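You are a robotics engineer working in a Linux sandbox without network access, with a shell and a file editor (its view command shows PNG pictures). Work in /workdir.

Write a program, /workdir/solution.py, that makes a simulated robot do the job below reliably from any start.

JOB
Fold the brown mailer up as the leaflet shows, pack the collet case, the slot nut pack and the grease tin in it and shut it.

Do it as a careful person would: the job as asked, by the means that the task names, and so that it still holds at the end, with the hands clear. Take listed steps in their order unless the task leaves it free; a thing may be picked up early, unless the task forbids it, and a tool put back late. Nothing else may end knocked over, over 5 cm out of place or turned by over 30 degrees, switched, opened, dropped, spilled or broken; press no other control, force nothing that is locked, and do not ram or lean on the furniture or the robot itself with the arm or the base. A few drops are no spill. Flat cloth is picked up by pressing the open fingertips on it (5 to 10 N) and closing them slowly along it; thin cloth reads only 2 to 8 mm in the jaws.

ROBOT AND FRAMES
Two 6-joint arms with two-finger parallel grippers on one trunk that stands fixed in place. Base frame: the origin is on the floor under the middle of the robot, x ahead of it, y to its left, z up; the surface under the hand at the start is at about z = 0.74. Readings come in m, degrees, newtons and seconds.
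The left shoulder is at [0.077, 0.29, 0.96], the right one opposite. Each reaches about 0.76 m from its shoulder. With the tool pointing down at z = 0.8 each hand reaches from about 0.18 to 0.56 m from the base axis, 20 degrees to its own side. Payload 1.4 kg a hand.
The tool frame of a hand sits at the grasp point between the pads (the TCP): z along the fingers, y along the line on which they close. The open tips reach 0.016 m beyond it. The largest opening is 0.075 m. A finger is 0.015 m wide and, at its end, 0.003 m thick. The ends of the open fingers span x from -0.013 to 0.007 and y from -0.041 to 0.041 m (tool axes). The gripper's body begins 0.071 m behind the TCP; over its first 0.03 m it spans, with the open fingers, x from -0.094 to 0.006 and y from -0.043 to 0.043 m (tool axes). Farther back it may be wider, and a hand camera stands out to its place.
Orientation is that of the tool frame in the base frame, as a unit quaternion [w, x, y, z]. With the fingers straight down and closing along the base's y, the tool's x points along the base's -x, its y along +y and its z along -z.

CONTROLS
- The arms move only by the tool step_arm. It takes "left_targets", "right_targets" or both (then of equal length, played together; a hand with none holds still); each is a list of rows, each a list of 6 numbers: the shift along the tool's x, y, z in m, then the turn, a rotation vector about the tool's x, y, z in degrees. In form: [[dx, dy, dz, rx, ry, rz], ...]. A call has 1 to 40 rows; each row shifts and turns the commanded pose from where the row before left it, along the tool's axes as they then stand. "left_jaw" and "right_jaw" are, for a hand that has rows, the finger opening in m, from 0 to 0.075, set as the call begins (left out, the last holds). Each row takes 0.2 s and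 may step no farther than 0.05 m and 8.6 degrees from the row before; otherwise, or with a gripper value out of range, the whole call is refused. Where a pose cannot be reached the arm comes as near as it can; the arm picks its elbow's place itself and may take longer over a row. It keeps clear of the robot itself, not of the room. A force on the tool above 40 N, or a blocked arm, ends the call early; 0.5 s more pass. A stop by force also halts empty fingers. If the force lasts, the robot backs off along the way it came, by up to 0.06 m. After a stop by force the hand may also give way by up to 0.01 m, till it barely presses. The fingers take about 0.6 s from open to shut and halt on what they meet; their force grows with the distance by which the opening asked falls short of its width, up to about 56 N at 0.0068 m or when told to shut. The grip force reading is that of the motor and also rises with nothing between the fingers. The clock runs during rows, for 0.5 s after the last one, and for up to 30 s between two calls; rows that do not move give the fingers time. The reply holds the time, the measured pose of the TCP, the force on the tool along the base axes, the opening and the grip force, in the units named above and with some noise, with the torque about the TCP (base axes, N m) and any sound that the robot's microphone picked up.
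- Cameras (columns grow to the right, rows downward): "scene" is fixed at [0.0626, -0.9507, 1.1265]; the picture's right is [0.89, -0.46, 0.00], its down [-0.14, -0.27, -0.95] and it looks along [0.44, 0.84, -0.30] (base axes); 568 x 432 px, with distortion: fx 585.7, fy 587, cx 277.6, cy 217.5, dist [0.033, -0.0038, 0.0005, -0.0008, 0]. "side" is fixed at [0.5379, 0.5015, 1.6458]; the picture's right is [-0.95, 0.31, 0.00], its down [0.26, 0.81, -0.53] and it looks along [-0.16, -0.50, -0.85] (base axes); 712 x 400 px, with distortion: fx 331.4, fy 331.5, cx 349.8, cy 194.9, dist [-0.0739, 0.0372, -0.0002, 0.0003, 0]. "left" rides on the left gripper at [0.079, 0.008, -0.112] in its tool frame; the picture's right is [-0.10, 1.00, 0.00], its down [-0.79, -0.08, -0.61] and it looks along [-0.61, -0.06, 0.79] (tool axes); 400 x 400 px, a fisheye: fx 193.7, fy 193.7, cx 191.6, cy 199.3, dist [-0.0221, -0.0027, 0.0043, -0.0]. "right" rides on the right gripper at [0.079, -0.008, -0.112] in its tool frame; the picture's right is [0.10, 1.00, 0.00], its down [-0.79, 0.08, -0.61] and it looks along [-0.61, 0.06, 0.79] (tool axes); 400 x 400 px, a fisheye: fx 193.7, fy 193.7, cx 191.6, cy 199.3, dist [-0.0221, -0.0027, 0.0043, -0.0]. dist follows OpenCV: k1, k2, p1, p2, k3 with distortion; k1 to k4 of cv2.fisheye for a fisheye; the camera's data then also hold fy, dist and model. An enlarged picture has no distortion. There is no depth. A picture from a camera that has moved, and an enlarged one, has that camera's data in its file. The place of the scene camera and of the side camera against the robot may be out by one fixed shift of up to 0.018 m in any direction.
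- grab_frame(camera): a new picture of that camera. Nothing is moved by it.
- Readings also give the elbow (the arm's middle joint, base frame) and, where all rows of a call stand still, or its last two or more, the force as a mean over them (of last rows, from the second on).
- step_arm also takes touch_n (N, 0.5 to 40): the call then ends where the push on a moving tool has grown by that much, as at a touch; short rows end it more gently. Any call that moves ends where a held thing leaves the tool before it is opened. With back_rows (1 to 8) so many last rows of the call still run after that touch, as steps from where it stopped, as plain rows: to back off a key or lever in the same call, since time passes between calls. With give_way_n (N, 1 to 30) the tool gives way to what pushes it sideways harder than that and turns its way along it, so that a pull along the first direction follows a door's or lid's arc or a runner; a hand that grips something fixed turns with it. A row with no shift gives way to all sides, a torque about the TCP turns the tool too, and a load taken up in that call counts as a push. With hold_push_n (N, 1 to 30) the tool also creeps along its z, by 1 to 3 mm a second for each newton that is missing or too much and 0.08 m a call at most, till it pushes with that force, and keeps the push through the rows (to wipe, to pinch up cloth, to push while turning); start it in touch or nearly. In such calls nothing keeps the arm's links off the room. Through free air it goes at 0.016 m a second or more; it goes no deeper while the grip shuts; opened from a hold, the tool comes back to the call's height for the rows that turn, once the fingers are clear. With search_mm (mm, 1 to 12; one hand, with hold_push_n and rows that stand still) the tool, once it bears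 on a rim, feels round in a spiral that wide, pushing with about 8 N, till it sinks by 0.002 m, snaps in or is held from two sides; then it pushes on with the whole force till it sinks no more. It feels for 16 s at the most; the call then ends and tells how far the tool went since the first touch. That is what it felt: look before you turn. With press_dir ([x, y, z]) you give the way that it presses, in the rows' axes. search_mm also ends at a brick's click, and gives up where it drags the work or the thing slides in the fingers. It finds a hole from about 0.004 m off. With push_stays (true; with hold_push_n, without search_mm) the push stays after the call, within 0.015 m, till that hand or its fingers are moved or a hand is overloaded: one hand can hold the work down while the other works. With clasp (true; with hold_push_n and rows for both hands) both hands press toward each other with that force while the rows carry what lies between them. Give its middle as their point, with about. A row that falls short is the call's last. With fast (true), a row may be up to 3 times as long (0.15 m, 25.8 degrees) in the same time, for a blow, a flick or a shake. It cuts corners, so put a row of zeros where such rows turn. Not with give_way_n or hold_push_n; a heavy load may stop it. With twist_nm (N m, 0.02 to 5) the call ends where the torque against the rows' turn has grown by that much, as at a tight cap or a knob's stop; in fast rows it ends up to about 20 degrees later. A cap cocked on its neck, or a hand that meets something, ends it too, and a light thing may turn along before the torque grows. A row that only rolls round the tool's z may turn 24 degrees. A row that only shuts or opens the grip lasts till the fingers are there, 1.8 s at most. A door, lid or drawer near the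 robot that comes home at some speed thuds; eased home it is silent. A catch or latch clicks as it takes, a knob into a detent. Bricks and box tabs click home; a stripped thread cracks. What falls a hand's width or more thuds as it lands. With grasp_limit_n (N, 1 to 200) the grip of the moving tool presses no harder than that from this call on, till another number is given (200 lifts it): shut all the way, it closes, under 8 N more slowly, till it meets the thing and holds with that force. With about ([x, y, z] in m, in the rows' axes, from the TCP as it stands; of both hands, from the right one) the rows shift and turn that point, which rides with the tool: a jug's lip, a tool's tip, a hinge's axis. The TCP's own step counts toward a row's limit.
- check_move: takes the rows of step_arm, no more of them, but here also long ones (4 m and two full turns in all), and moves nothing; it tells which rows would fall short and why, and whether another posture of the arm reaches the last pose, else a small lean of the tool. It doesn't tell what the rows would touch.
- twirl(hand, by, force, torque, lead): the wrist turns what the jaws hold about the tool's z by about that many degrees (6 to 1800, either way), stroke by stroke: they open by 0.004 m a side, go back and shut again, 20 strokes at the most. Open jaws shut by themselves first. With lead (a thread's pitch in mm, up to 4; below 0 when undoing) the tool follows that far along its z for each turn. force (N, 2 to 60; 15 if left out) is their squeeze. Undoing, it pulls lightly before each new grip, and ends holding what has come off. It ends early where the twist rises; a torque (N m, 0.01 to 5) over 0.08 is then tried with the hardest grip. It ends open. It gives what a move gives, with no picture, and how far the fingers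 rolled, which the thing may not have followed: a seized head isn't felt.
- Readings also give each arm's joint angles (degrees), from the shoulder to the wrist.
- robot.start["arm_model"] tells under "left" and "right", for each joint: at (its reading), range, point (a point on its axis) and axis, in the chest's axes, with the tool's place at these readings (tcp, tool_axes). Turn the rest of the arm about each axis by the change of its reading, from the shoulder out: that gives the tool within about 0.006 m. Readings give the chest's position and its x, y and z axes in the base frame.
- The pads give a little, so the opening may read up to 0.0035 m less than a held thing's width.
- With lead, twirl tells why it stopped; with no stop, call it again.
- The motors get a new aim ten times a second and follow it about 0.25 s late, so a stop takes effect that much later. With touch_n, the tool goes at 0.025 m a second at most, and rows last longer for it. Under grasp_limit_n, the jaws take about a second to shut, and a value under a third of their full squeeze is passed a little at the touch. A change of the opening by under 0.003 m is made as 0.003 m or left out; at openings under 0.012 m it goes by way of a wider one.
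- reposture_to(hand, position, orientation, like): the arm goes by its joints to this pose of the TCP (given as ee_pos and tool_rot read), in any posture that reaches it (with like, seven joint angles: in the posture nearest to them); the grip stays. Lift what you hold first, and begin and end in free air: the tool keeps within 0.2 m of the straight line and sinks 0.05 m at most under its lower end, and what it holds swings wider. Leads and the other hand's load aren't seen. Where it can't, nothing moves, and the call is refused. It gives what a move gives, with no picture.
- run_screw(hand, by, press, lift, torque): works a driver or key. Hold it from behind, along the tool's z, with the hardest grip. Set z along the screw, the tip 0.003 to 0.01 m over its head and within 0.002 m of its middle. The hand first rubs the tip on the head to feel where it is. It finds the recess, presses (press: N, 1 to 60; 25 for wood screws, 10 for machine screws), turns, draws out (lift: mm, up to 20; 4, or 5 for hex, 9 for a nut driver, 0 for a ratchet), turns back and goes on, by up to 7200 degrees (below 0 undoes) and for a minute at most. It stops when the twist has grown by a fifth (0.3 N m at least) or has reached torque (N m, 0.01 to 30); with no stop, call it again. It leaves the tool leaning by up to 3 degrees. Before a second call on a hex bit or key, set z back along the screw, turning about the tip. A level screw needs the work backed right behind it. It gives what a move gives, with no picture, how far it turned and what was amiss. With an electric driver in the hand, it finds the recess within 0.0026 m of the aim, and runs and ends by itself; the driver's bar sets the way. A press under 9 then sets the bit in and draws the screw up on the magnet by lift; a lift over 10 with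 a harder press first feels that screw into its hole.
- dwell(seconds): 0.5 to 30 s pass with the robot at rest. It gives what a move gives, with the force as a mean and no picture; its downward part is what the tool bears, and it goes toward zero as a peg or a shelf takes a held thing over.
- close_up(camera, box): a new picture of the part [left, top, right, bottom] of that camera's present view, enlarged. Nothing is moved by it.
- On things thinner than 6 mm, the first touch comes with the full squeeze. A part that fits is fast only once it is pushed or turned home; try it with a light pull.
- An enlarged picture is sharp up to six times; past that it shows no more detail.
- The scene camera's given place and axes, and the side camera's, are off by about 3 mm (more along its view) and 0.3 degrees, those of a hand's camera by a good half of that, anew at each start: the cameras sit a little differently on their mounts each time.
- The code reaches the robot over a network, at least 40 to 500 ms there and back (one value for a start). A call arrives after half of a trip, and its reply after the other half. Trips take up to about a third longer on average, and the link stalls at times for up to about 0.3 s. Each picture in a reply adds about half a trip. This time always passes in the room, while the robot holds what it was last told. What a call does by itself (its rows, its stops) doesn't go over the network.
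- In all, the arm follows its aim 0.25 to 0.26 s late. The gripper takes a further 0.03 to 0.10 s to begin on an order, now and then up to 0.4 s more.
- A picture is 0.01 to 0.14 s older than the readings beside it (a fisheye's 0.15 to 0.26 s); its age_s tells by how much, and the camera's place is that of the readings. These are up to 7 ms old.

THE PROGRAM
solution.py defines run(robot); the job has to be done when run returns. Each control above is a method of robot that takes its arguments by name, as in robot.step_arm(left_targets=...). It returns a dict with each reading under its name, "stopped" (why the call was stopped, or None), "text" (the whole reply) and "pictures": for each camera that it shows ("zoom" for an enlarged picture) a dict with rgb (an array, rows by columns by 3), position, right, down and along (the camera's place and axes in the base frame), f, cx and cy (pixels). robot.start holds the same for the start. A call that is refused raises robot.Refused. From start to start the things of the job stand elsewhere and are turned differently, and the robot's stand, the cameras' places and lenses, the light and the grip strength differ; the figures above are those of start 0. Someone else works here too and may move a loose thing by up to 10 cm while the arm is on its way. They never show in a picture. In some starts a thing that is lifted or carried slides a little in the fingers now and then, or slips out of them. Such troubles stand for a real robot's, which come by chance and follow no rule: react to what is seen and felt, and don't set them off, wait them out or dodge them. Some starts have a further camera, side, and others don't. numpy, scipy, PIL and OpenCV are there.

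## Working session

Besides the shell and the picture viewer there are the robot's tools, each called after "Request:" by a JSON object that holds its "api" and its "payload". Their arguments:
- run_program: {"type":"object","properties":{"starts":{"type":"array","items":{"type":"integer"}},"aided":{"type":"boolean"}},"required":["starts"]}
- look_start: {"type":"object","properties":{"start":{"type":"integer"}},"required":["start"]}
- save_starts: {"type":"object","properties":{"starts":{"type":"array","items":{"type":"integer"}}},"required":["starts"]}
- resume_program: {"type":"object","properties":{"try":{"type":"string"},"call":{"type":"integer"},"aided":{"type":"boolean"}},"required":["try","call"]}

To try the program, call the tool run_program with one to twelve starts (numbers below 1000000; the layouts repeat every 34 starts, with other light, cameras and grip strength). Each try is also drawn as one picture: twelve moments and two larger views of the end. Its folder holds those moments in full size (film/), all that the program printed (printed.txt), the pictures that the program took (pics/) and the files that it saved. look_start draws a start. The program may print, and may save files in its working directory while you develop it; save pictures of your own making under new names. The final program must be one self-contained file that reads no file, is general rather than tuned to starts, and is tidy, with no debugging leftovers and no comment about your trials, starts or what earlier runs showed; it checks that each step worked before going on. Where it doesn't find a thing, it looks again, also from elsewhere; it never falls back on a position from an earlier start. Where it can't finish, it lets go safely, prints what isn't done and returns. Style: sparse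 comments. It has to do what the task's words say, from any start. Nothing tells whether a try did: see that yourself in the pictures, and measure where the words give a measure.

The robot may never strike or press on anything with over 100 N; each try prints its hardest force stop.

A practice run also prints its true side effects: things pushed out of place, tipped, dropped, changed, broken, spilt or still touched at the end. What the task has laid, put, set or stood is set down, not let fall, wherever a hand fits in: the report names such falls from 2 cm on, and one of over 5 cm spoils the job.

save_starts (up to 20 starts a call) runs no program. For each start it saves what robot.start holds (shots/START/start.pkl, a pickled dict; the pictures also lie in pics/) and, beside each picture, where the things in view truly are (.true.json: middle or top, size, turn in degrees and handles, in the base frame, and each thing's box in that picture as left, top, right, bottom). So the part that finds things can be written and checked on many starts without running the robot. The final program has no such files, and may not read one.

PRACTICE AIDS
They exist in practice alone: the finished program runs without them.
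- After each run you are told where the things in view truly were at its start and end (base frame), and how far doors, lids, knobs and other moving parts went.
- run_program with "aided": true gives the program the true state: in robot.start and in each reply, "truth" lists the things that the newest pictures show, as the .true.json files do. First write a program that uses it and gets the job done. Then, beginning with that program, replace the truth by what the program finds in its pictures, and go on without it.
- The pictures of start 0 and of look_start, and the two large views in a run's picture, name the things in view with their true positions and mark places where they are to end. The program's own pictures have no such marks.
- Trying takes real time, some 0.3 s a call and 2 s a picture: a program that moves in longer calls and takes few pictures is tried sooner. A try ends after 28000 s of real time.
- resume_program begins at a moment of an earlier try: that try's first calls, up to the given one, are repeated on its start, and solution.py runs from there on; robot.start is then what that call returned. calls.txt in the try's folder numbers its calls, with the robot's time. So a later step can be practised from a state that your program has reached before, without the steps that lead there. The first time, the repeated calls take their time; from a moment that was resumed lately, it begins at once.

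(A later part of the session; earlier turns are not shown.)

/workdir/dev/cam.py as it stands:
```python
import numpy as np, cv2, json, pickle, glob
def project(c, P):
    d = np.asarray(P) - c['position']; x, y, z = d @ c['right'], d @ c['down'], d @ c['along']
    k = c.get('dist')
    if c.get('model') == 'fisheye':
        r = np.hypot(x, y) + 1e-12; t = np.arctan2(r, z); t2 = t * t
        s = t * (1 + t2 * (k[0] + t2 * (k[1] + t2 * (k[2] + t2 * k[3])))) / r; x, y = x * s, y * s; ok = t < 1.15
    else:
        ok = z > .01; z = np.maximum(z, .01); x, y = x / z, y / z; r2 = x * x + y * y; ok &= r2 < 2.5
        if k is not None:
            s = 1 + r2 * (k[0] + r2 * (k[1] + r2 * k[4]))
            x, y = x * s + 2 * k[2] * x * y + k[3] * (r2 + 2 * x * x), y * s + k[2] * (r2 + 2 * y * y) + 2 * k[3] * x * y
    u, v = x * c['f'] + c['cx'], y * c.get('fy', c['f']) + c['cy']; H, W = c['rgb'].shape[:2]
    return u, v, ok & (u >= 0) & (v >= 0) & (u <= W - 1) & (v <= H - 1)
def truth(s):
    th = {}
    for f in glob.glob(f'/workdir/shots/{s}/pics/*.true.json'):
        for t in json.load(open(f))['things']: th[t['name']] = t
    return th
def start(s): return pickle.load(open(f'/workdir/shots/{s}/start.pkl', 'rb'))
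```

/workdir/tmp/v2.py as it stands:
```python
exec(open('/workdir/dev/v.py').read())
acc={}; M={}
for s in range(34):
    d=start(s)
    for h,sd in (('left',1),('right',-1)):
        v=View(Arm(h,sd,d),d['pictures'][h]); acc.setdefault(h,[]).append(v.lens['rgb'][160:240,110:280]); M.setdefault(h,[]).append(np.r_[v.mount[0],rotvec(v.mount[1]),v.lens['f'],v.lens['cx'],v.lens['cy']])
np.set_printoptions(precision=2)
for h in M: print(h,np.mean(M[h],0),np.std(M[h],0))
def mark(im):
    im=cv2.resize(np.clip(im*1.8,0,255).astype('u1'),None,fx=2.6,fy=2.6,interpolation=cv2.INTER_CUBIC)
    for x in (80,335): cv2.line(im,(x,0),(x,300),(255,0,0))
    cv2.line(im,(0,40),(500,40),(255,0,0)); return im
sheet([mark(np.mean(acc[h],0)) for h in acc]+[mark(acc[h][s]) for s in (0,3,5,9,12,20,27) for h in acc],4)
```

```bash
cd /workdir && wc -l src/*
```

```text
   156 src/a_geom.py
    49 src/b_model.py
   255 src/c_robot.py
   355 src/d_vision.py
   219 src/e_job.py
   367 src/f_move.py
   463 src/g_fold.py
    66 src/h_pack.py
   138 src/i_close.py
    23 src/j_main.py
  2091 total
```

```bash
cd /workdir && cat src/i_close.py; cat src/j_main.py; python3 dev/mont.py 3 500 runs/178_start634/pics/{982_left,983_right,986_left,987_right,991_left,992_right}.png
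```

```text
# ---------------------------------------------------------------- shutting
# Tuck flap, push on it, draw along it.
FLAP_BEND = ((2, 3, 0), (12, 6.2, .8), (25, 6.5, .8), (40, 6.5, .5), (70, 6.2, 0), (82, 5.7, .6))
# Lid, tuck flap, push on the flap, push on the lid.
FLAP_IN = ((51, 88, 5.7, 3), (52, 106, 6, 5), (53, 122, 6.3, 9), (61, 120, 5.8, 11), (68, 112, 5.6, 11), (72, 105, 5.4, 13))


class Closer(Packer):
    def on_lid(self, arm, lid, push=0., gap=0, draw=0.):
        """Fingertips on the outside of the lid, near its hinge, where they also keep the box from sliding."""
        return self.on_panel(arm, 'lid', {'back': 90, 'lid': lid}, (30, 135, -4 - gap),
                             lean(165, 42, 175), CORNER, A([0, draw, push]), True)

    def on_flap(self, lid, tuck, push=0., gap=0, draw=0.):
        """The left fingertips on the outside of the tuck flap, as square to it as the wrist allows."""
        R = Rx(np.clip(lid + tuck - 90, -22, 42)) @ lean(180, np.interp(tuck, (0, 50), (36, 24)), 180)
        return self.on_panel(self.left, 'tuck', {'back': 90, 'lid': lid, 'tuck': tuck}, (-35, 246, -2.5 - gap + .5 * push),
                             R, CORNER, A([0, draw, push]), True)

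    def approach_flap(self, lid, tuck):
        self.rig.swing({self.left: self.at(self.left, (-150, -10, 190), lean(172, 40, 180), CORNER)}, {self.left: 0})
        self.rig.move(self.left, self.on_flap(38, tuck / 2, 0, 22), self.on_flap(lid, tuck), speed=60, rest=0)

    def raise_lid(self):
        """Lift a lid whose flap has stayed outside, with a finger under the flap, and bend the flap anew."""
        rig, (L, R), lid, tuck = self.rig, self.arms, self.angles['lid'], min(self.angles['tuck'], 60)

        def pose(lid, push=0., gap=0, out=0):
            return self.on_panel(L, 'tuck', {'back': 90, 'lid': lid, 'tuck': tuck}, (-40 - out, 243, 6 + gap),
                                 ACROSS, TIP - UP * 9, -push * UP, True)

        self.travel({L: pose(lid, 0, 6, 90), R: self.shim(R, 60, 30)}, {L: 0, R: 0})
        rig.move(R, self.shim(R, 12, 8), self.shim(R, 12), self.shim(R, 12, 0, 10), speed=30)
        rig.move(L, pose(lid, 0, 6), *(pose(a, 1) for a in np.linspace(lid, min(lid, 64), 2)), speed=60)
        tell(self, 'raised', L)
        rig.move(L, pose(66, 0, 4), pose(66, 0, 8, 100), speed=60)
        tell(self, 'off', L)
        self.approach_flap(50, tuck - 8)
        rig.move(L, *(self.on_flap(51, *stage) for stage in ((60, 2), (76, 4), (100, 5.5, 0, 1), (125, 5.5, 0, 1.5))), speed=35)
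        tell(self, 'bent', L, CORNER)
        rig.wait(8)
        rig.move(L, self.on_flap(51, 105, 3), self.on_flap(51, 84, 1.5), speed=35)
        tell(self, 'bent', L, CORNER)
        rig.move(R, self.shim(R, 12), self.shim(R, 14, 4), self.shim(R, 50, 10), speed=40)

    def tuck_wings(self):
        """Each hand pinches a wing, turns it in and tips the lid, which comes to rest on the right fingers."""
        rig, (L, R), back, start = self.rig, self.arms, self.angles['back'], self.angles['lid']

        def pose(arm, lid, wing, draw=0, out=0, aside=0, skew=54):
            way, wing = A([cos(skew), -sin(skew), 0]), max(wing, min(self.angles['wing' + END[arm.side]], 80))
            spot = (-108, 180, -aside) - unit((1, -1, 0)) * out
            pose = self.on_panel(arm, 'wingL', {'back': back, 'lid': lid, 'wingL': wing}, spot, aim(way, A([0, -1, 0])))
            pose.push += self.axes @ Rx(lid) @ A([0, -.9, -.6]) * draw
            return pose

        def let_go(arm):
            rig.move(arm, pose(arm, 40, 87), jaw=18, rest=3)
            rig.move(arm, pose(arm, 39, 87, 0, 30, 0, 58), pose(arm, 25, 80, 0, 45, 50, 62), speed=60)

        self.travel({arm: pose(arm, start, 0, 0, 60) for arm in self.arms}, {arm: 36 for arm in self.arms})
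        self.both(pose, (start, 0), speed=60)
        for arm in self.arms:
            rig.settle(arm)
        self.both(pose, (start, 0), jaws={arm: 0 for arm in self.arms}, rest=4)
        tell(self, 'pinched', L)
        tell(self, 'pinched', R)
        self.both(pose, (min(start, 3), 30), (3, 60), (6, 91, .6), speed=60)
        tell(self, 'over', L)
        for arm in self.arms:
            self.still_pinched(arm)
        self.both(pose, (14, 91, 1), (41, 91, 1), speed=40)
        tell(self, 'tipped', L)
        rig.wait(4)
        rig.lines({R: [pose(R, 41, 90, 2)], L: [pose(L, 40, 88)]}, speed=40)
        let_go(L)
        # Tipping the lid draws the box back a little.
        self.centre = self.centre + self.axes[:, 1] * 4.5
        self.approach_flap(38, 0)
        rig.lines({R: [pose(R, 41, 88)], L: [self.on_flap(41, 2, 1.8)]}, speed=25)
        let_go(R)
        tell(self, 'off', L, CORNER)
        rig.swing({R: self.shim(R, 70, 40)}, {R: 0})
        rig.move(R, self.shim(R, 30, 4), speed=60)
        rig.settle(R)
        rig.move(R, self.shim(R, 0, 3), self.shim(R), self.shim(R, 0, 0, 6), speed=30)
        tell(self, 'shim', R, TIP - UP * 9)

    def bend_flap(self):
        """Bend the flap while the lid rests on the right fingers, then draw these out."""
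        rig, (L, R) = self.rig, self.arms
        for tuck, push, draw in FLAP_BEND:
            rig.move(L, self.on_flap(51, tuck, push, 0, draw), speed=35)
        rig.move(R, self.shim(R), self.shim(R, 5, 3), self.shim(R, 50, 10), speed=40)
        tell(self, 'unshim', L, CORNER)

    def press_home(self, share):
        """Hold the flap bent in while the other hand presses the lid down."""
        rig, (L, R) = self.rig, self.arms
        rig.swing({R: self.at(R, (-150, 40, 125), lean(165, 42, 175), CORNER)})
        rig.move(R, self.on_lid(R, 50, 0, 20), self.on_lid(R, 50), speed=60)
        for lid, tuck, push, press in FLAP_IN:
            rig.lines({L: [self.on_flap(lid, tuck, push * share)], R: [self.on_lid(R, lid, press * share, 0, 1)]}, speed=30)
            tell(self, f'{lid} {tuck}', L, CORNER)
        rig.move(L, self.on_flap(72, 103), self.on_flap(66, 100, 0, 25), self.on_flap(60, 90, 0, 60), speed=40)
        tell(self, 'off', R, CORNER)
        for step in ((80, 13), (90, 16), (90, 26)):
            rig.move(R, self.on_lid(R, *step), speed=15)
            tell(self, f'{step}', R, CORNER)
        rig.wait(8)
        rig.move(R, self.on_lid(R, 90), self.on_lid(R, 90, 0, 50), speed=30)
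        tell(self, 'off')

    def shut(self):
        def reached(*angles):
            expected.update(zip(('lid', 'tuck', 'wingL', 'wingR'), angles))

        def step():
            again = self.angles['lid'] > 35
            self.square_box()
            if again:
                reached((55, 15), (self.angles['tuck'], 10), (87, 4), (87, 4))
                self.raise_lid()
            else:
                reached((20, 15), (0, 6), (50, 20), (50, 20))
                self.tuck_wings()
                reached((50, 15), (40, 20), (87, 4), (87, 4))
                self.bend_flap()
            reached((60, 20), (50, 20), (87, 4), (87, 4))
            self.press_home(.75 if again else 1)
            reached((90, 8), (90, 20), (90, 0), (90, 0))

        expected = {}
        self.attempt('shutting the lid', step, expected, lambda: self.stand(78, 'lid') and self.stand(65, 'tuck'), 4)
        if len(self.locked) < 2:
            raise Trouble('a side wall is no longer locked')


def run(robot):
    job = Closer(robot)
    steps = {'finding the mailer': job.survey,
             'bringing it into place': job.arrange,
             'raising the front wall': job.fold_front,
             'raising the back wall': job.fold_back,
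             'folding the ears in': job.fold_ears,
             'rolling the side walls in': job.fold_sides,
             'packing the things': job.pack,
             'shutting the lid': job.shut}
    try:
        for what, step in list(steps.items()):
            step()
            del steps[what]
        print('The mailer is folded, packed and shut.')
    except Exception as trouble:
        print(f'Stopped: {trouble}. Not done: {", ".join(steps)}.')
    if job.bench:
        for leave in (job.back_off, job.withdraw):
            with suppress(Trouble):
                leave()
(1500, 1000)
```

```bash
cd /workdir && cat src/e_job.py; cat src/b_model.py
```

```text
# ---------------------------------------------------------------- the job: where things are, and looking at them
# Poses near the mailer are written for the left hand in the mailer's frame and mirrored for the right.
CORNER = A([6, 0, 16.])
ALONG = A([1, 0, 0.])
MIDDLE = A([0, 45, 0.])
END = {LEFT: 'L', RIGHT: 'R'}
SIGHTS = ((180, 30, -90, 380), (-90, 25, -90, 360), (225, 45, 300, 340), (170, 55, 250, 330), (180, 50, 180, 330),
          (150, 40, 170, 330), (200, 12, 200, 290), (-90, 35, 180, 340), (-20, 20, -90, 280), (200, 25, 320, 300))


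def flat(x, y, yaw):
    return np.r_[x, y, yaw, np.zeros(len(CREASES))]


class Job:
    def __init__(self, robot):
        self.rig = Rig(robot)
        self.arms = self.left, self.right = self.rig.arms
        self.views = [View(arm, robot.start['pictures'][arm.name]) for arm in self.arms]
        self.things = [Thing('collet case', 'blue', (64, 42, 20), (52, -3), -10),
                       Thing('slot nut pack', 'white', (56, 38, 22), (-54, -5), 10),
                       Thing('grease tin', 'red', (44, 44, 19), (-3, -12), 0)]
        self.bench, self.work_area, self.aimed = None, None, None
        self.stations, self.slips, self.locked = (), [], set()

    def locate(self, state):
        self.state, self.centre, self.axes = np.r_[state[:2], wrap(state[2]), state[3:]], A([*state[:2], 0]), Rz(state[2])
        self.angles = dict(zip(CREASES, state[3:]))
        points = rims(state)[0]
        self.raised = points[points[:, 2] > 10]

    def other(self, arm):
        return self.right if arm is self.left else self.left

    def at(self, arm, place, R, at=TIP, push=NO_FORCE):
        axes, hand = self.axes * [arm.side, 1, 1], A([1, arm.side, 1])
        return Pose(self.centre + axes @ place, axes @ R * hand, at * hand, axes @ push)

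    def local(self, arm, at=TIP):
        return (arm.point(at * A([1, arm.side, 1])) - self.centre) @ self.axes * [arm.side, 1, 1]

    def on_panel(self, arm, name, angles, place, R, at=TIP, push=NO_FORCE, upright=False):
        """A pose given in the flat frame of a panel; an upright hand does not turn with the panel."""
        turn, shift = panel_frames(angles)[name]
        return self.at(arm, turn @ place + shift, R if upright else turn @ R, at, turn @ push)

    def shift(self, arm, *steps, **options):
        """Let off any push, then move the hand on by these steps without turning it."""
        p, R = arm.pose(arm.goal)
        places = p + R @ TIP + np.cumsum([(0, 0, 0), *steps], 0) * [arm.side, 1, 1] @ self.axes.T
        if arm.push.any():
            with suppress(Trouble):
                self.rig.move(arm, Pose(places[0], R), rest=0)
        self.rig.move(arm, *(Pose(place, R) for place in places[1:]), **options)

    def both(self, pose, *stages, **options):
        self.rig.lines({arm: [pose(arm, *stage) for stage in stages] for arm in self.arms}, **options)

    def gaps(self, arm, q, jaw=75, floor=-20, things=()):
        """Least distances of the hand from the room, the robot's mounting plate, the floor, raised panels and things."""
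        centres, radii = hull(arm.side, q, jaw)
        x, _, z = centres.T
        # The robot keeps its gripper's body well off the plate; its wrist may pass over it.
        plate = np.hypot(np.maximum(x - 150, 0), np.maximum(abs(z - 130) - 35, 0)) + np.r_[11 * [0], -44, 4 * [999]]
        points = np.vstack([self.raised, *(thing.points() for thing in things), UP * 9999])
        loose = np.linalg.norm(centres[:, None] - points, axis=2).min(1)
        return (A([self.bench.room(centres), plate, z - floor, loose]) - radii).min(1)

    def ease(self, arm, pose, **more):
        """How freely the arm takes a pose: its room in mm, or twice its leeway in degrees if that is less."""
        q = inverse(arm.side, *pose.tool())
        q = q - arm.fix[:6]
        return 2 * leeway(q) if leeway(q) < -5 else min(2 * leeway(q), *self.gaps(arm, q + arm.fix[:6], **more))

    def room(self, arm, pose, jaw=75):
        centres, radii = hull(arm.side, inverse(arm.side, *pose.tool()), jaw)
        return (self.bench.room(centres) - radii).min()

    def rest(self, arm):
        return Pose((300, 330 * arm.side, 205), lean(180, 0, 180))

    def travel(self, goals, jaws=None, rest=1):
        """Swing through free air, by way of higher or nearer poses where the direct way is not free."""
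        def lack(arm, *poses):
            joints = [arm.goal + arm.fix[:6], *(inverse(arm.side, *pose.tool()) for pose in poses)]
            gaps = A([self.gaps(arm, q, floor=25) for a, b in zip(joints, joints[1:]) for q in np.linspace(a, b, 11)])
            return max(0, *np.minimum(gaps[[0, -1]].min(0) - 3, 20) - gaps.min(0), *(-leeway(q) - 4 for q in joints[1:-1]))

        for arm, goal in goals.items():
            p, R = arm.pose(arm.goal)
            up, back = (Pose(p + step, R, np.zeros(3)) for step in (UP * 50, UP * 50 - ALONG * 70))
            over, short = (Pose(goal.place + step, goal.R, goal.at) for step in (UP * 50, UP * 50 - ALONG * 70))
            ways = sorted((first + middle + last for middle in ((), (self.rest(arm),)) for last in ((), (over,), (short,))
                           for first in ((), (up,), (back,))), key=len)
            way = next((way for way in ways if not lack(arm, *way, goal)), None)
            for pose in min(ways, key=lambda way: lack(arm, *way, goal)) if way is None else way:
                self.rig.swing({arm: pose})
        self.rig.swing(goals, jaws, rest)

    def withdraw(self):
        self.travel({arm: self.rest(arm) for arm in self.arms}, {arm: 75 for arm in self.arms})

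    def look(self, arm):
        return View(arm, self.rig.call('grab_frame', camera=arm.name)['pictures'][arm.name])

    def sight(self, arm, target, toward, tilt, camera, distance):
        """A pose from which the hand's camera sees the target above its fingers."""
        R = Rz(-90) * [arm.side, 1, 1] @ lean(toward, tilt, camera) * [1, arm.side, 1]
        return Pose(target, R, arm.mount[0] + A([-.39, 0, .92]) * distance)

    def tour(self, arm):
        """Views of the flat mailer from as many postures of one arm as the room allows."""
        target, views = np.clip(self.centre + self.axes @ MIDDLE, (330, -50, 0), (430, 120, 0)), []
        for sight in SIGHTS:
            steps = (0, 0, 0), (-40, 0, 0), (40, 0, 0), (0, 60, 0), (-40, 60, 0), (-80, 30, 0)
            poses = (self.sight(arm, target + step, *sight) for step in steps)
            pose = next((pose for pose in poses if self.ease(arm, pose, floor=40) > 18 and self.room(arm, pose) > 50), None)
            if pose:
                with suppress(Trouble):
                    self.travel({arm: pose}, rest=2)
                    arm.learn_lag()
                    views.append(self.look(arm))
        self.travel({arm: self.rest(arm)})
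        return views

    def look_from_both_sides(self, nearer=0):
        middle, poses = np.clip(self.centre + self.axes @ MIDDLE, (370, -60, 0), (450, 140, 0)), {}
        for arm in self.arms:
            R = askew(90 * arm.side, 30, 180, 8)
            choice = [Pose(middle + (x - nearer, arm.side * 205, 190), R) for x in (25, 0, -25, -50, -75, -100)]
            poses[arm] = max(choice, key=lambda pose: min(self.ease(arm, pose), 20))
        self.travel(poses, {arm: 75 for arm in poses}, rest=2)
        return [self.look(arm) for arm in poses]

    def survey(self):
        """Find the bench and the mailer, and calibrate both arms on the flat mailer."""
        try:
            self.bench = Bench(self.views)
        except Trouble:
            self.rig.swing({arm: self.rest(arm) for arm in self.arms}, rest=2)
            self.views += [self.look(arm) for arm in self.arms]
            self.bench = Bench(self.views)
        for tries_left in (2, 1, 0):
            self.locate(find_flat_mailer(self.views))
            self.withdraw()
            self.views += self.tour(self.left) + self.tour(self.right) + self.look_from_both_sides()
            state = self.state.copy()
            good = calibrate(self.views, state)
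            tell(self, f'good {[int(view in good) for view in self.views]}')
            # The last look of the left hand agrees only if the mailer has lain still all along.
            if min(sum(view.arm is arm for view in good) for arm in self.arms) > 3 and (self.views[-2] in good or not tries_left):
                self.locate(state)
                self.bench = Bench(self.views)
                return
            for arm in self.arms:
                arm.fix = np.zeros(18)
            self.views = self.look_from_both_sides(40)
        raise Trouble('the flat mailer is not seen well enough to calibrate the arms')

    def inspect(self, changed=None):
        """Look from both sides and fit the mailer; `changed` gives the expected angle and its spread for creases just worked."""
        before, guess, spread = self.state, self.state.copy(), np.r_[8, 8, 4, np.full(len(CREASES), 2.)]
        for name, (angle, doubt) in (changed or {}).items():
            guess[3 + CREASES.index(name)], spread[3 + CREASES.index(name)] = angle, doubt
        self.locate(guess)
        for nearer in (0, 50, 25):
            try:
                self.views = self.look_from_both_sides(nearer)
            except Trouble as trouble:
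                print(f'looking at the mailer: {trouble}')
                self.back_off()
                continue
            for start, doubt in self.hunches(guess, spread):
                state, wrong = fit_mailer(self.views, start, doubt, np.r_[start[:3], before[3:]])
                tell(self, f'fit {wrong:.3f}') if wrong > .008 else 0
                if wrong < .015:
                    return self.locate(state)
        self.locate(before)
        raise Trouble('the mailer does not look as it should')

    def hunches(self, guess, spread):
        """Where to start fitting the mailer, and how freely: as expected first, then ever farther afield."""
        yield guess, spread
        if abs(guess[3:]).max() < 30:
            yield np.r_[find_flat_mailer(self.views)[:3], guess[3:]], np.maximum(spread, 4)
        yield guess, np.r_[48, 48, 24, spread[3:]]
        yield guess, np.r_[24, 24, 12, np.where(spread[3:] > 0, np.maximum(2 * spread[3:], 12), 0)]

    def back_off(self):
        """Let go and draw both hands out of the work."""
        for arm in sorted(self.arms, key=lambda arm: np.linalg.norm(arm.push)):
            arm.goal, arm.push = arm.q, NO_FORCE
            if arm.point()[2] < 170 or self.gaps(arm, arm.q).min() < 10:
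                with suppress(Trouble):
                    self.rig.send({arm: [arm.row(arm.q)] * 4}, {arm: arm.width + 16})
                place, R = arm.point(), arm.pose()[1]
                back, out = -45 * R[:, 2], A([0, 50 * arm.side, 0])
                ways = [[Pose(place + step, R), Pose(place + step + UP * 60, R)]
                        for step in (back, back / 2 + UP * 20, out + UP * 20, out + 30 * ALONG)]
                best = max(ways, key=lambda way: min(self.ease(arm, way[1]), self.ease(arm, way[0]) + 20, 15))
                with suppress(Trouble):
                    self.rig.move(arm, *best, speed=60)
            arm.adrift = True

    def attempt(self, what, step, expected, done, tries=3, needed=True):
        """Do a step and look at the mailer, again if need be, until the step's result shows."""
        for _ in range(tries):
            if done():
                return
            try:
                step()
            except Trouble as trouble:
                print(f'{what}: {trouble}')
                self.back_off()
            self.inspect(expected)
        if needed and not done():
            raise Trouble(f'{what} failed')


# ---------------------------------------------------------------- the mailer
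# Its frame: u along the length, v toward the lid, z up. L is the end with u < 0.
def _mirror(outline):
    return [(-u, v) for u, v in outline[::-1]]


def _both(outline):
    return outline + _mirror(outline)


def _panels():
    ear = [(90, 57), (136.5, 57), (140, 60.5), (140, 88.5), (115.5, 102.6), (90, 105)]
    wing = [(82, 108.5), (95, 111), (104, 118), (114, 131), (125.8, 154), (125.8, 189), (82, 204.5)]
    panels = {
        'base': (None, (0, 0), (0, 1), _both([(93.2, -54), (93.2, 54)])),
        'front': ('base', (0, -54), (0, -1), _both([(90, -106.6), (90, -54)])),
        'back': ('base', (0, 54), (0, 1), _both([(90, 54), (90, 107.1)])),
        'lid': ('back', (0, 107.1), (0, 1), _both([(82, 107.1), (82, 211.7)])),
        'tuck': ('lid', (0, 211.7), (0, 1), _both([(77.3, 211.7), (77.3, 240), (74, 248), (68, 254.5), (56, 257.3)]))}
    for end, s in (('L', -1), ('R', 1)):
        for name, parent, crease, outline in (
                ('front ear', 'front', 90, [(u, -v) for u, v in ear[::-1]]),
                ('back ear', 'back', 90, ear),
                ('wing', 'lid', 82, wing),
                ('outer', 'base', 93.2, [(93.2, -55.3), (146.3, -55.3), (146.3, 55.3), (93.2, 55.3)]),
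                ('top', 'outer' + end, 146.3, [(146.3, -52), (153.1, -51.6), (153.1, 51.6), (146.3, 52)]),
                ('inner', 'top' + end, 153.1, [(153.1, -51.6), (204.2, -48.3), (204.2, 48.3), (153.1, 51.6)])):
            panels[name + end] = parent, (crease * s, 0), (s, 0), outline if s > 0 else _mirror(outline)
    return panels


# name: parent, point on the crease, way from the crease to the free edge, outline
PANELS = _panels()
NAMES = list(PANELS)
CREASES = NAMES[1:]
HALF = 1.5


def panel_frames(angles):
    """Rotation and shift that take each panel's flat (u, v, 0) into the mailer's frame."""
    frames = {'base': (np.eye(3), UP * HALF)}
    for name in CREASES:
        parent, (u, v), (du, dv), _ = PANELS[name]
        R, t = frames[parent]
        turn, p = rot(A([dv, -du, 0]) * angles.get(name, 0.)), A([u, v, 0.])
        frames[name] = R @ turn, t + R @ (p - turn @ p)
    return frames
```

View /workdir/tmp/a.png

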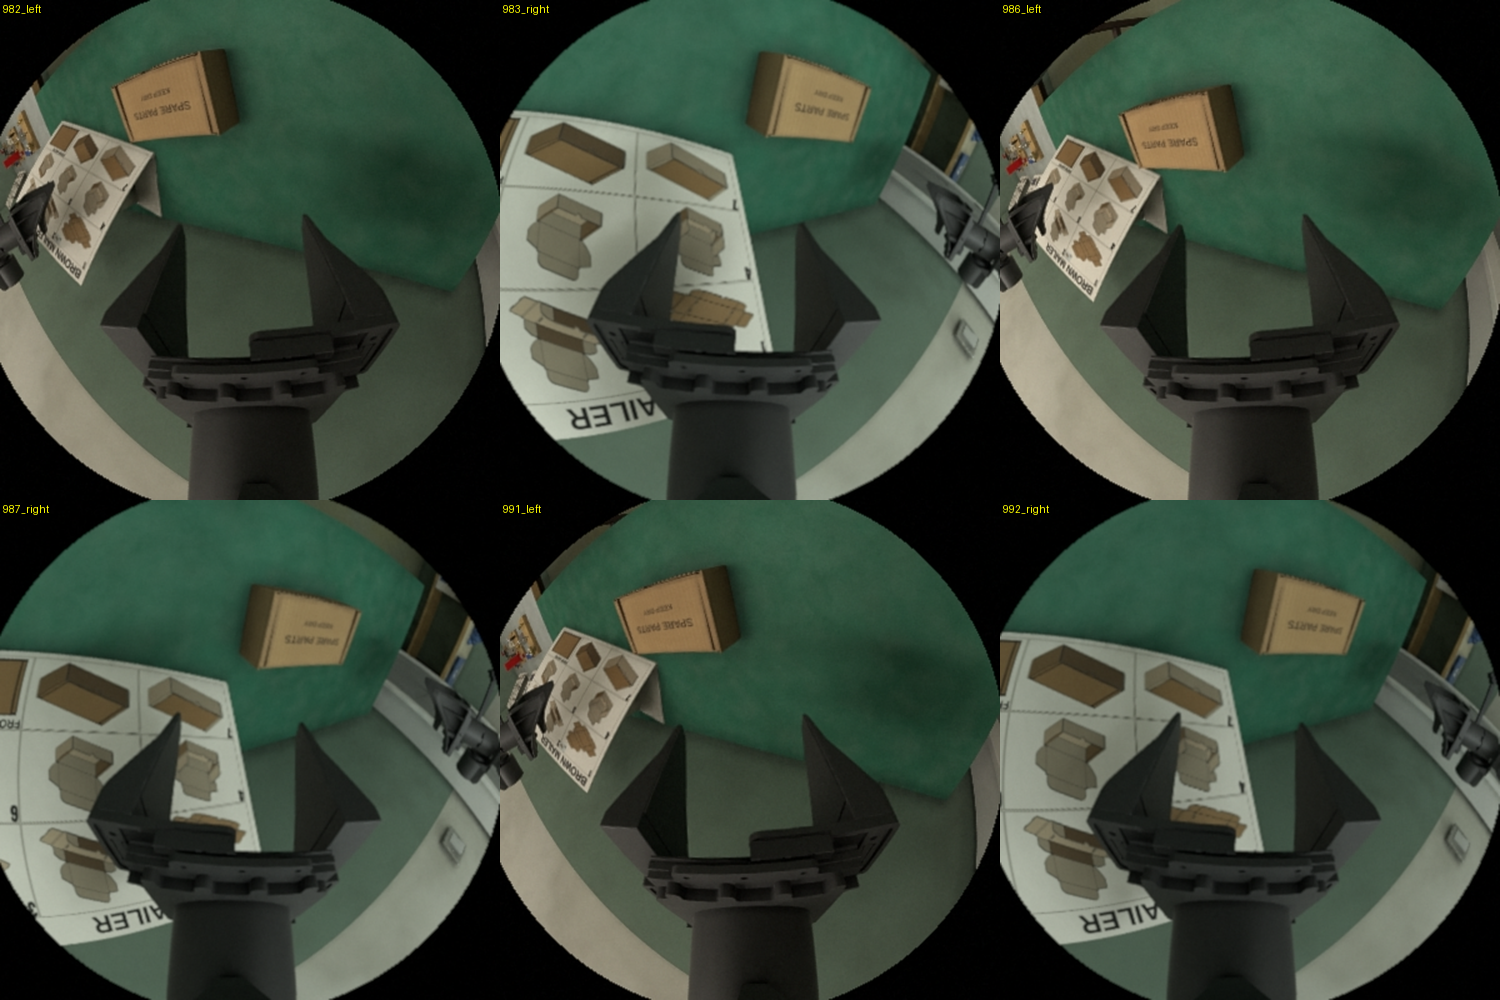

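```bash
cd /workdir && cat src/d_vision.py | sed -n 1,215p
```

```text
# ---------------------------------------------------------------- seeing
def climb(score, x, steps, halvings=4):
    """Pattern search for the highest score."""
    x = A(x, float)
    best = score(x)
    for moves in np.diag(A(steps, float))[np.flatnonzero(steps)] * .5 ** np.arange(halvings)[:, None, None]:
        for _ in range(8):
            before = best
            for move in (*moves, *-moves):
                value = score(x + move)
                if value > best:
                    x, best = x + move, value
            if best == before:
                break
    return x, best


def trace(outline, spacing):
    """Points along a closed outline, each with its outward normal."""
    points = []
    for a, b in zip(A(outline, float), np.roll(outline, -1, 0)):
        n = 1 + int(np.linalg.norm(b - a) / spacing)
        points += [(*(a + (b - a) * k / n), *unit((b - a)[::-1] * (1, -1)), k > 0) for k in range(n)]
    return A(points)


class View:
    """A hand camera's picture: its true pose, and its pixels sorted by colour."""

    def __init__(self, arm, picture):
        self.arm, self.q, self.way, self.lens = arm, arm.q, arm.way, picture
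        self.eye, self.axes = self.pose(arm.fix)
        rgb = picture['rgb'].astype('f4')
        self.warmth = rgb[..., 0] - rgb[..., 1]
        r, g, b = np.log(cv2.GaussianBlur(rgb, (0, 0), .7) + 8).transpose(2, 0, 1)
        # The green mat sets the white balance. In a camera's first picture it is the greenest large area.
        shades, greenness = np.dstack([r - g + .52, b - g + .23, g]), 2 * g - r - b
        if arm.balance is None:
            arm.balance = np.median(shades[greenness > np.percentile(greenness, 96) - .12], 0)
        mat = (abs(shades - arm.balance) < (.16, .2, .9)).all(2)
        balance = np.median(shades[mat], 0) if mat.sum() > 2000 else arm.balance
        red, blue, light = (shades - balance - (.52, .23, 0)).transpose(2, 0, 1)
        self.mat = (red < -.33) & (blue < -.05) & (light > -1.1)
        self.green = (red < -.13) & (blue < -.07) & (light > -1.1)
        glare = (rgb.max(2) > 245) & (rgb.min(2) > 180)
        self.card = (red > .05) & (red < .42) & (blue < -.13) & (light > -.9) & ~glare
        self.colours = {'red': (red > .5) & (light > -1.3), 'blue': (blue > .13) & (red < -.1) & (light > -1.7) & ~glare,
                        'white': (abs(red) < .13) & (abs(blue + .03) < .12) & (light > .22) | glare}
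        self.mailer = self.card.astype('f4') - self.green

    def pose(self, fix):
        p, R = true_pose(self.arm.side, self.q, self.way, fix)
        return p + R @ (self.arm.mount[0] + fix[12:15]), R @ rot(fix[15:]) @ self.arm.mount[1]

    def pixels(self, points, nudge=np.zeros(6)):
        """Columns and rows at which world points appear, with the camera shifted and turned by `nudge`."""
        p = (points - self.eye - nudge[:3]) @ (rot(nudge[3:]) @ self.axes)
        r = np.hypot(p[..., 0], p[..., 1]) + 1e-9
        t, k = np.minimum(np.arctan2(r, p[..., 2]), 1.3), self.lens['dist']
        scale = t * np.polyval([*k[::-1], 1], t * t) / r
        return p[..., :2] * scale[..., None] * (self.lens['f'], self.lens['fy']) + (self.lens['cx'], self.lens['cy'])

    def sample(self, image, pixels):
        return map_coordinates(image.astype('f4'), (pixels[..., 1], pixels[..., 0]), order=1)

    def stencil(self, polygons):
        mask = np.zeros(self.card.shape, 'u1')
        for polygon in polygons:
            cv2.fillPoly(mask, [(polygon * 16).astype('i4')], 1, shift=4)
        return mask

    def overlap(self, image, polygons):
        return image[self.stencil(polygons) > 0].sum()


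RIMS = [trace(PANELS[name][3], 7) for name in NAMES]
OWNER = np.repeat(np.arange(len(NAMES)), [len(rim) for rim in RIMS])
CUTS = np.cumsum([len(rim) for rim in RIMS])[:-1]
RIM = np.vstack(RIMS)
# Corners, the thumb notch and the tabs give no clean edge.
NOTCH = (abs(RIM[:, 0]) < 14) & (RIM[:, 1] < -100)
TABS = (abs(RIM[:, 0]) > 203) & (abs(abs(RIM[:, 1]) - 27.5) < 14)
CLEAN = (RIM[:, 4] > 0) & ~NOTCH & ~TABS
FACES = A([np.c_[RIM[:, :2] - RIM[:, 2:4] * inset, np.full(len(RIM), z)] for inset, z in ((0, HALF), (0, -HALF), (3, 0))])


def rims(state):
    """Points round every panel (both faces, and a little inside) for x, y, yaw and the crease angles."""
    turns, shifts = map(A, zip(*panel_frames(dict(zip(CREASES, state[3:]))).values()))
    return (np.einsum('nij,knj->kni', turns[OWNER], FACES) + shifts[OWNER]) @ Rz(state[2]).T + (*state[:2], 0)


def panels(pixels):
    return np.split(pixels[0], CUTS) + np.split(pixels[1], CUTS)


def find_edges(view, pixels, reach):
    """Rim points on the silhouette, their normals, and how far out along these the card meets green."""
    along = np.roll(pixels[0], -1, 0) - pixels[0]
    normal = along[:, ::-1] * (1, -1) / (np.linalg.norm(along, axis=1)[:, None] + 1e-9)
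    depth = (pixels * normal).sum(2)
    normal *= np.where(depth[0] + depth[1] > 2 * depth[2], 1, -1)[:, None]
    face = (pixels[:2] * normal).sum(2).argmax(0)
    point = pixels[face, np.arange(len(face))]
    stencil = view.stencil(panels(pixels))
    index = np.flatnonzero(CLEAN & (view.sample(stencil, point + 2.5 * normal) + view.sample(stencil, point + 5 * normal) < .1))
    offsets = np.arange(-reach - 2.5, reach + 2.6, .5)
    line = point[index, None] + normal[index, None] * offsets[:, None]
    warmth, card, green = (view.sample(image, line) for image in (view.warmth, view.card, view.green))
    drop = (warmth[:, 3:-7] - warmth[:, 7:-3]) * (card[:, :-10] > .5) * (green[:, 10:] > .5)
    row, at = np.arange(len(index)), drop[:, 1:-1].argmax(1) + 1
    before, peak, after = (drop[row, at + k] for k in (-1, 0, 1))
    found = peak > 7
    offset = offsets[5 + at] + .25 * np.clip((before - after) / np.minimum(before - 2 * peak + after, -1e-6), -1, 1)
    return (face[index[found]], index[found]), normal[index[found]], offset[found]


def fit_edges(views, draw, x, prior, spread, reaches=(8, 5, 3, 2, 2)):
    """Bend the parameters x, of which draw() gives the rim pixels in each view, to the edges seen."""
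    x, free = A(x, float), np.flatnonzero(spread)
    stiff = 1 / A(spread, float)[free] ** 2
    for reach in reaches:
        pixels, moved = draw(x), [draw(x + step) for step in np.eye(len(x))[free] * .1]
        slopes, offsets = [], []
        for k, view in enumerate(views):
            pick, normal, offset = find_edges(view, pixels[k], reach)
            slopes.append(A([((m[k][pick] - pixels[k][pick]) * normal).sum(1) / .1 for m in moved]).T)
            offsets.append(offset)
        J, offset, step = np.vstack(slopes), np.concatenate(offsets), np.zeros(len(free))
        for _ in range(8):
            weight = (4 / reach) ** 2 / (1 + ((offset - J @ step) / (reach / 5)) ** 2)
            information = (J.T * weight) @ J + np.diag(stiff)
            step = np.linalg.solve(information, (J.T * weight) @ offset + stiff * (prior - x)[free])
        x[free] += step
    return x, information, int((abs(offset - J @ step) < .7).sum())


def misfit(views, pixels):
    """Share of the drawn mailer that shows green."""
    drawn = [cv2.erode(view.stencil(panels(p)), np.ones((4, 4))) > 0 for view, p in zip(views, pixels)]
    green, card = (sum(image[mask].sum() for image, mask in zip(images, drawn))
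                   for images in ([v.green for v in views], [v.card for v in views]))
    return green / (green + card + 1)


def agreement(views, state):
    """Card-coloured less green pixels within the mailer as drawn."""
    points = rims(state)
    return sum(view.overlap(view.mailer, panels(view.pixels(points))) for view in views)


def fit_mailer(views, guess, spread, before):
    """The mailer's state that best explains the views, and the share of it that they contradict."""
    def draw(state):
        points = rims(state)
        return [view.pixels(points) for view in views]

    def score(state):
        return agreement(views, state) - 8 * (((state - guess) / np.maximum(spread, 1)) ** 2).sum()

    steps = np.where(spread >= 4, spread, 0)
    state = climb(score, guess, steps * (np.arange(len(guess)) < 3), 2)[0]
    # A crease that was worked may have stayed as it was, or lie anywhere short of its aim.
    guess = guess.copy()
    for k in 3 + np.flatnonzero((np.maximum(guess, before) > 25)[3:] & (steps >= 8)[3:]):
        angles, scores = (*np.linspace(guess[k], 0, 5), before[k]), []
        for angle in angles:
            guess[k] = state[k] = angle
            scores.append(score(state) - 100 * bool(scores))
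        guess[k] = state[k] = angles[np.argmax(scores)]
    state = fit_edges(views, draw, climb(score, state, steps, 3)[0], guess, spread)[0]
    return state, misfit(views, draw(state))


def fit_camera(view, points):
    """Shift and turn that bring a view into line with the flat mailer, and their information matrix."""
    def draw(nudge):
        return [view.pixels(points, nudge)]

    nudge = climb(lambda x: view.overlap(view.mailer, panels(draw(x)[0])), np.zeros(6), (0, 0, 12, 3, 3, 3), 3)[0]
    nudge, information, count = fit_edges([view], draw, nudge, np.zeros(6), (25, 25, 25, 6, 6, 6), (14, 10, 6, 4, 3, 2, 2))
    return nudge, information, count > 50 and misfit([view], draw(nudge)) < .04


def calibrate(views, state):
    """Find each arm's offsets, and the flat mailer's place, from views of it; returns the views that agree."""
    points, sights, arms = rims(state), [], list(dict.fromkeys(view.arm for view in views))
    for view in views:
        nudge, information, good = fit_camera(view, points)
        if good:
            scatter = np.linalg.inv(information) + np.diag([.5] * 3 + [.08] * 3) ** 2
            sights.append((view, view.eye + nudge[:3], rot(nudge[3:]) @ view.axes, np.linalg.inv(np.linalg.cholesky(scatter))))
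    spread = np.r_[[60, 60, 15], np.tile([1.5] * 5 + [3, 4, 4, 8] + [1] * 3 + [2] * 3 + [.25] * 3, len(arms))]
    middle = A([*state[:2], 0])

    def errors(x):
        fixes, turn, out = dict(zip(arms, x[3:].reshape(-1, 18))), Rz(x[2]), []
        for view, eye, axes, weight in sights:
            p, R = view.pose(fixes[view.arm])
            error = weight @ np.r_[turn.T @ (p - middle - (*x[:2], 0)) + middle - eye, rotvec(turn.T @ R @ axes.T)]
            out.append(error / (1 + error @ error / 30) ** .25)
        return np.concatenate([*out, x / spread])

    fit = least_squares(errors, np.r_[np.zeros(3), np.concatenate([arm.fix for arm in arms])], x_scale=spread, max_nfev=20)
    for arm, fix in zip(arms, fit.x[3:].reshape(-1, 18)):
        arm.fix = fix
    for view in views:
        view.eye, view.axes = view.pose(view.arm.fix)
    state[:3] += fit.x[:3]
    return [sight[0] for sight, error in zip(sights, fit.fun[:6 * len(sights)].reshape(-1, 6)) if error @ error < 40]


CELL = 5
```

```bash
cd /workdir && ls runs/178_start634/pics | grep png | sort -n | tail -16; sed -n 790,875p runs/178_start634/calls.txt | grep -v check_move | cut -c1-200; cat dev/v2.py; cat dev/v.py
```

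```text
791_left.png
792_right.png
797_right.png
807_right.png
836_left.png
837_right.png
842_left.png
852_left.png
881_left.png
882_right.png
982_left.png
983_right.png
986_left.png
987_right.png
991_left.png
992_right.png
791 1024.0 s step_arm
793 1025.4 s step_arm
795 1026.9 s step_arm
797 1028.3 s step_arm
798 1028.7 s grab_frame
800 1030.9 s step_arm
802 1033.1 s step_arm
804 1035.2 s step_arm
806 1037.8 s step_arm
808 1043.0 s step_arm
810 1044.4 s step_arm
812 1045.9 s step_arm
814 1047.3 s step_arm
816 1049.0 s step_arm
818 1051.4 s step_arm
820 1053.4 s step_arm
822 1055.8 s step_arm
824 1059.1 s step_arm
826 1062.4 s step_arm
827 1062.7 s grab_frame
828 1063.2 s grab_frame
830 1067.2 s step_arm
832 1069.7 s step_arm
834 1071.2 s step_arm
836 1072.6 s step_arm
838 1074.0 s step_arm
840 1076.1 s step_arm
842 1081.8 s step_arm
844 1085.3 s step_arm
845 1090.0 s dwell
847 1091.7 s step_arm
849 1093.5 s step_arm
851 1096.6 s step_arm
853 1100.8 s step_arm
855 1104.3 s step_arm
857 1106.1 s step_arm
859 1107.9 s step_arm
861 1111.0 s step_arm
863 1114.9 s step_arm
865 1117.1 s step_arm
867 1118.6 s step_arm
869 1120.1 s step_arm
871 1121.5 s step_arm
873 1125.6 s step_arm
875 1127.6 s step_arm
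exec(open('/workdir/dev/v.py').read())
import os
def load(run, tag, *nums):
    d = pickle.load(open(f'/workdir/runs/{run}/state_{tag}.pkl', 'rb')); views = []
    for n in nums:
        f = glob.glob(f'/workdir/runs/{run}/pics/{n:03d}_*.json')[0]; c = json.load(open(f)); c['rgb'] = cv2.imread(f[:-4] + 'png')[..., ::-1].copy()
        arm = Arm.__new__(Arm); arm.__dict__.update(d['arms'][0 if 'left' in os.path.basename(f) else 1])
        R = np.c_[c['right'], c['down'], c['along']] @ arm.mount[1].T; p = A(c['position']) * 1000 - TABLE - R @ arm.mount[0]
        arm.q = inverse(arm.side, p, R); arm.way = np.zeros(6); arm.__dict__.setdefault('balance', None); views.append(View(arm, c))
    return d, views
def last(run, k=4):
    return sorted({int(os.path.basename(f)[:3]) for f in glob.glob(f'/workdir/runs/{run}/pics/*.json')})[-k:]
import sys, glob, pickle, time, json; sys.path.insert(0,'/workdir/dev')
for _f in sorted(glob.glob('/workdir/src/*.py')): exec(compile(open(_f).read(),_f,'exec'))
from cam import truth, start
np.set_printoptions(precision=1, suppress=True, linewidth=200)
def show(view, pixels=None, k=2, cls=False, polys=()):
    im=view.lens['rgb'].copy()
    if cls:
        for m,c in ((view.green,(0,120,120)),(view.mat,(0,160,0)),(view.card,(255,160,0)),(view.colours['red'],(255,0,0)),(view.colours['blue'],(0,0,255)),(view.colours['white'],(255,0,255))): im[m]=c
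    im=cv2.resize(im,None,fx=k,fy=k,interpolation=cv2.INTER_CUBIC if not cls else 0)
    for p in list(polys)+([] if pixels is None else np.split(pixels[0],CUTS)): cv2.polylines(im,[((p*k+(k-1)/2)*16).astype('i4')],True,(255,255,0),1,cv2.LINE_AA,4)
    return im
def sheet(ims,cols):
    ims=list(ims); ims+=[ims[0]*0]*(-len(ims)%cols); cv2.imwrite('/workdir/tmp/a.png',np.vstack([np.hstack(ims[i:i+cols]) for i in range(0,len(ims),cols)])[...,::-1])
```

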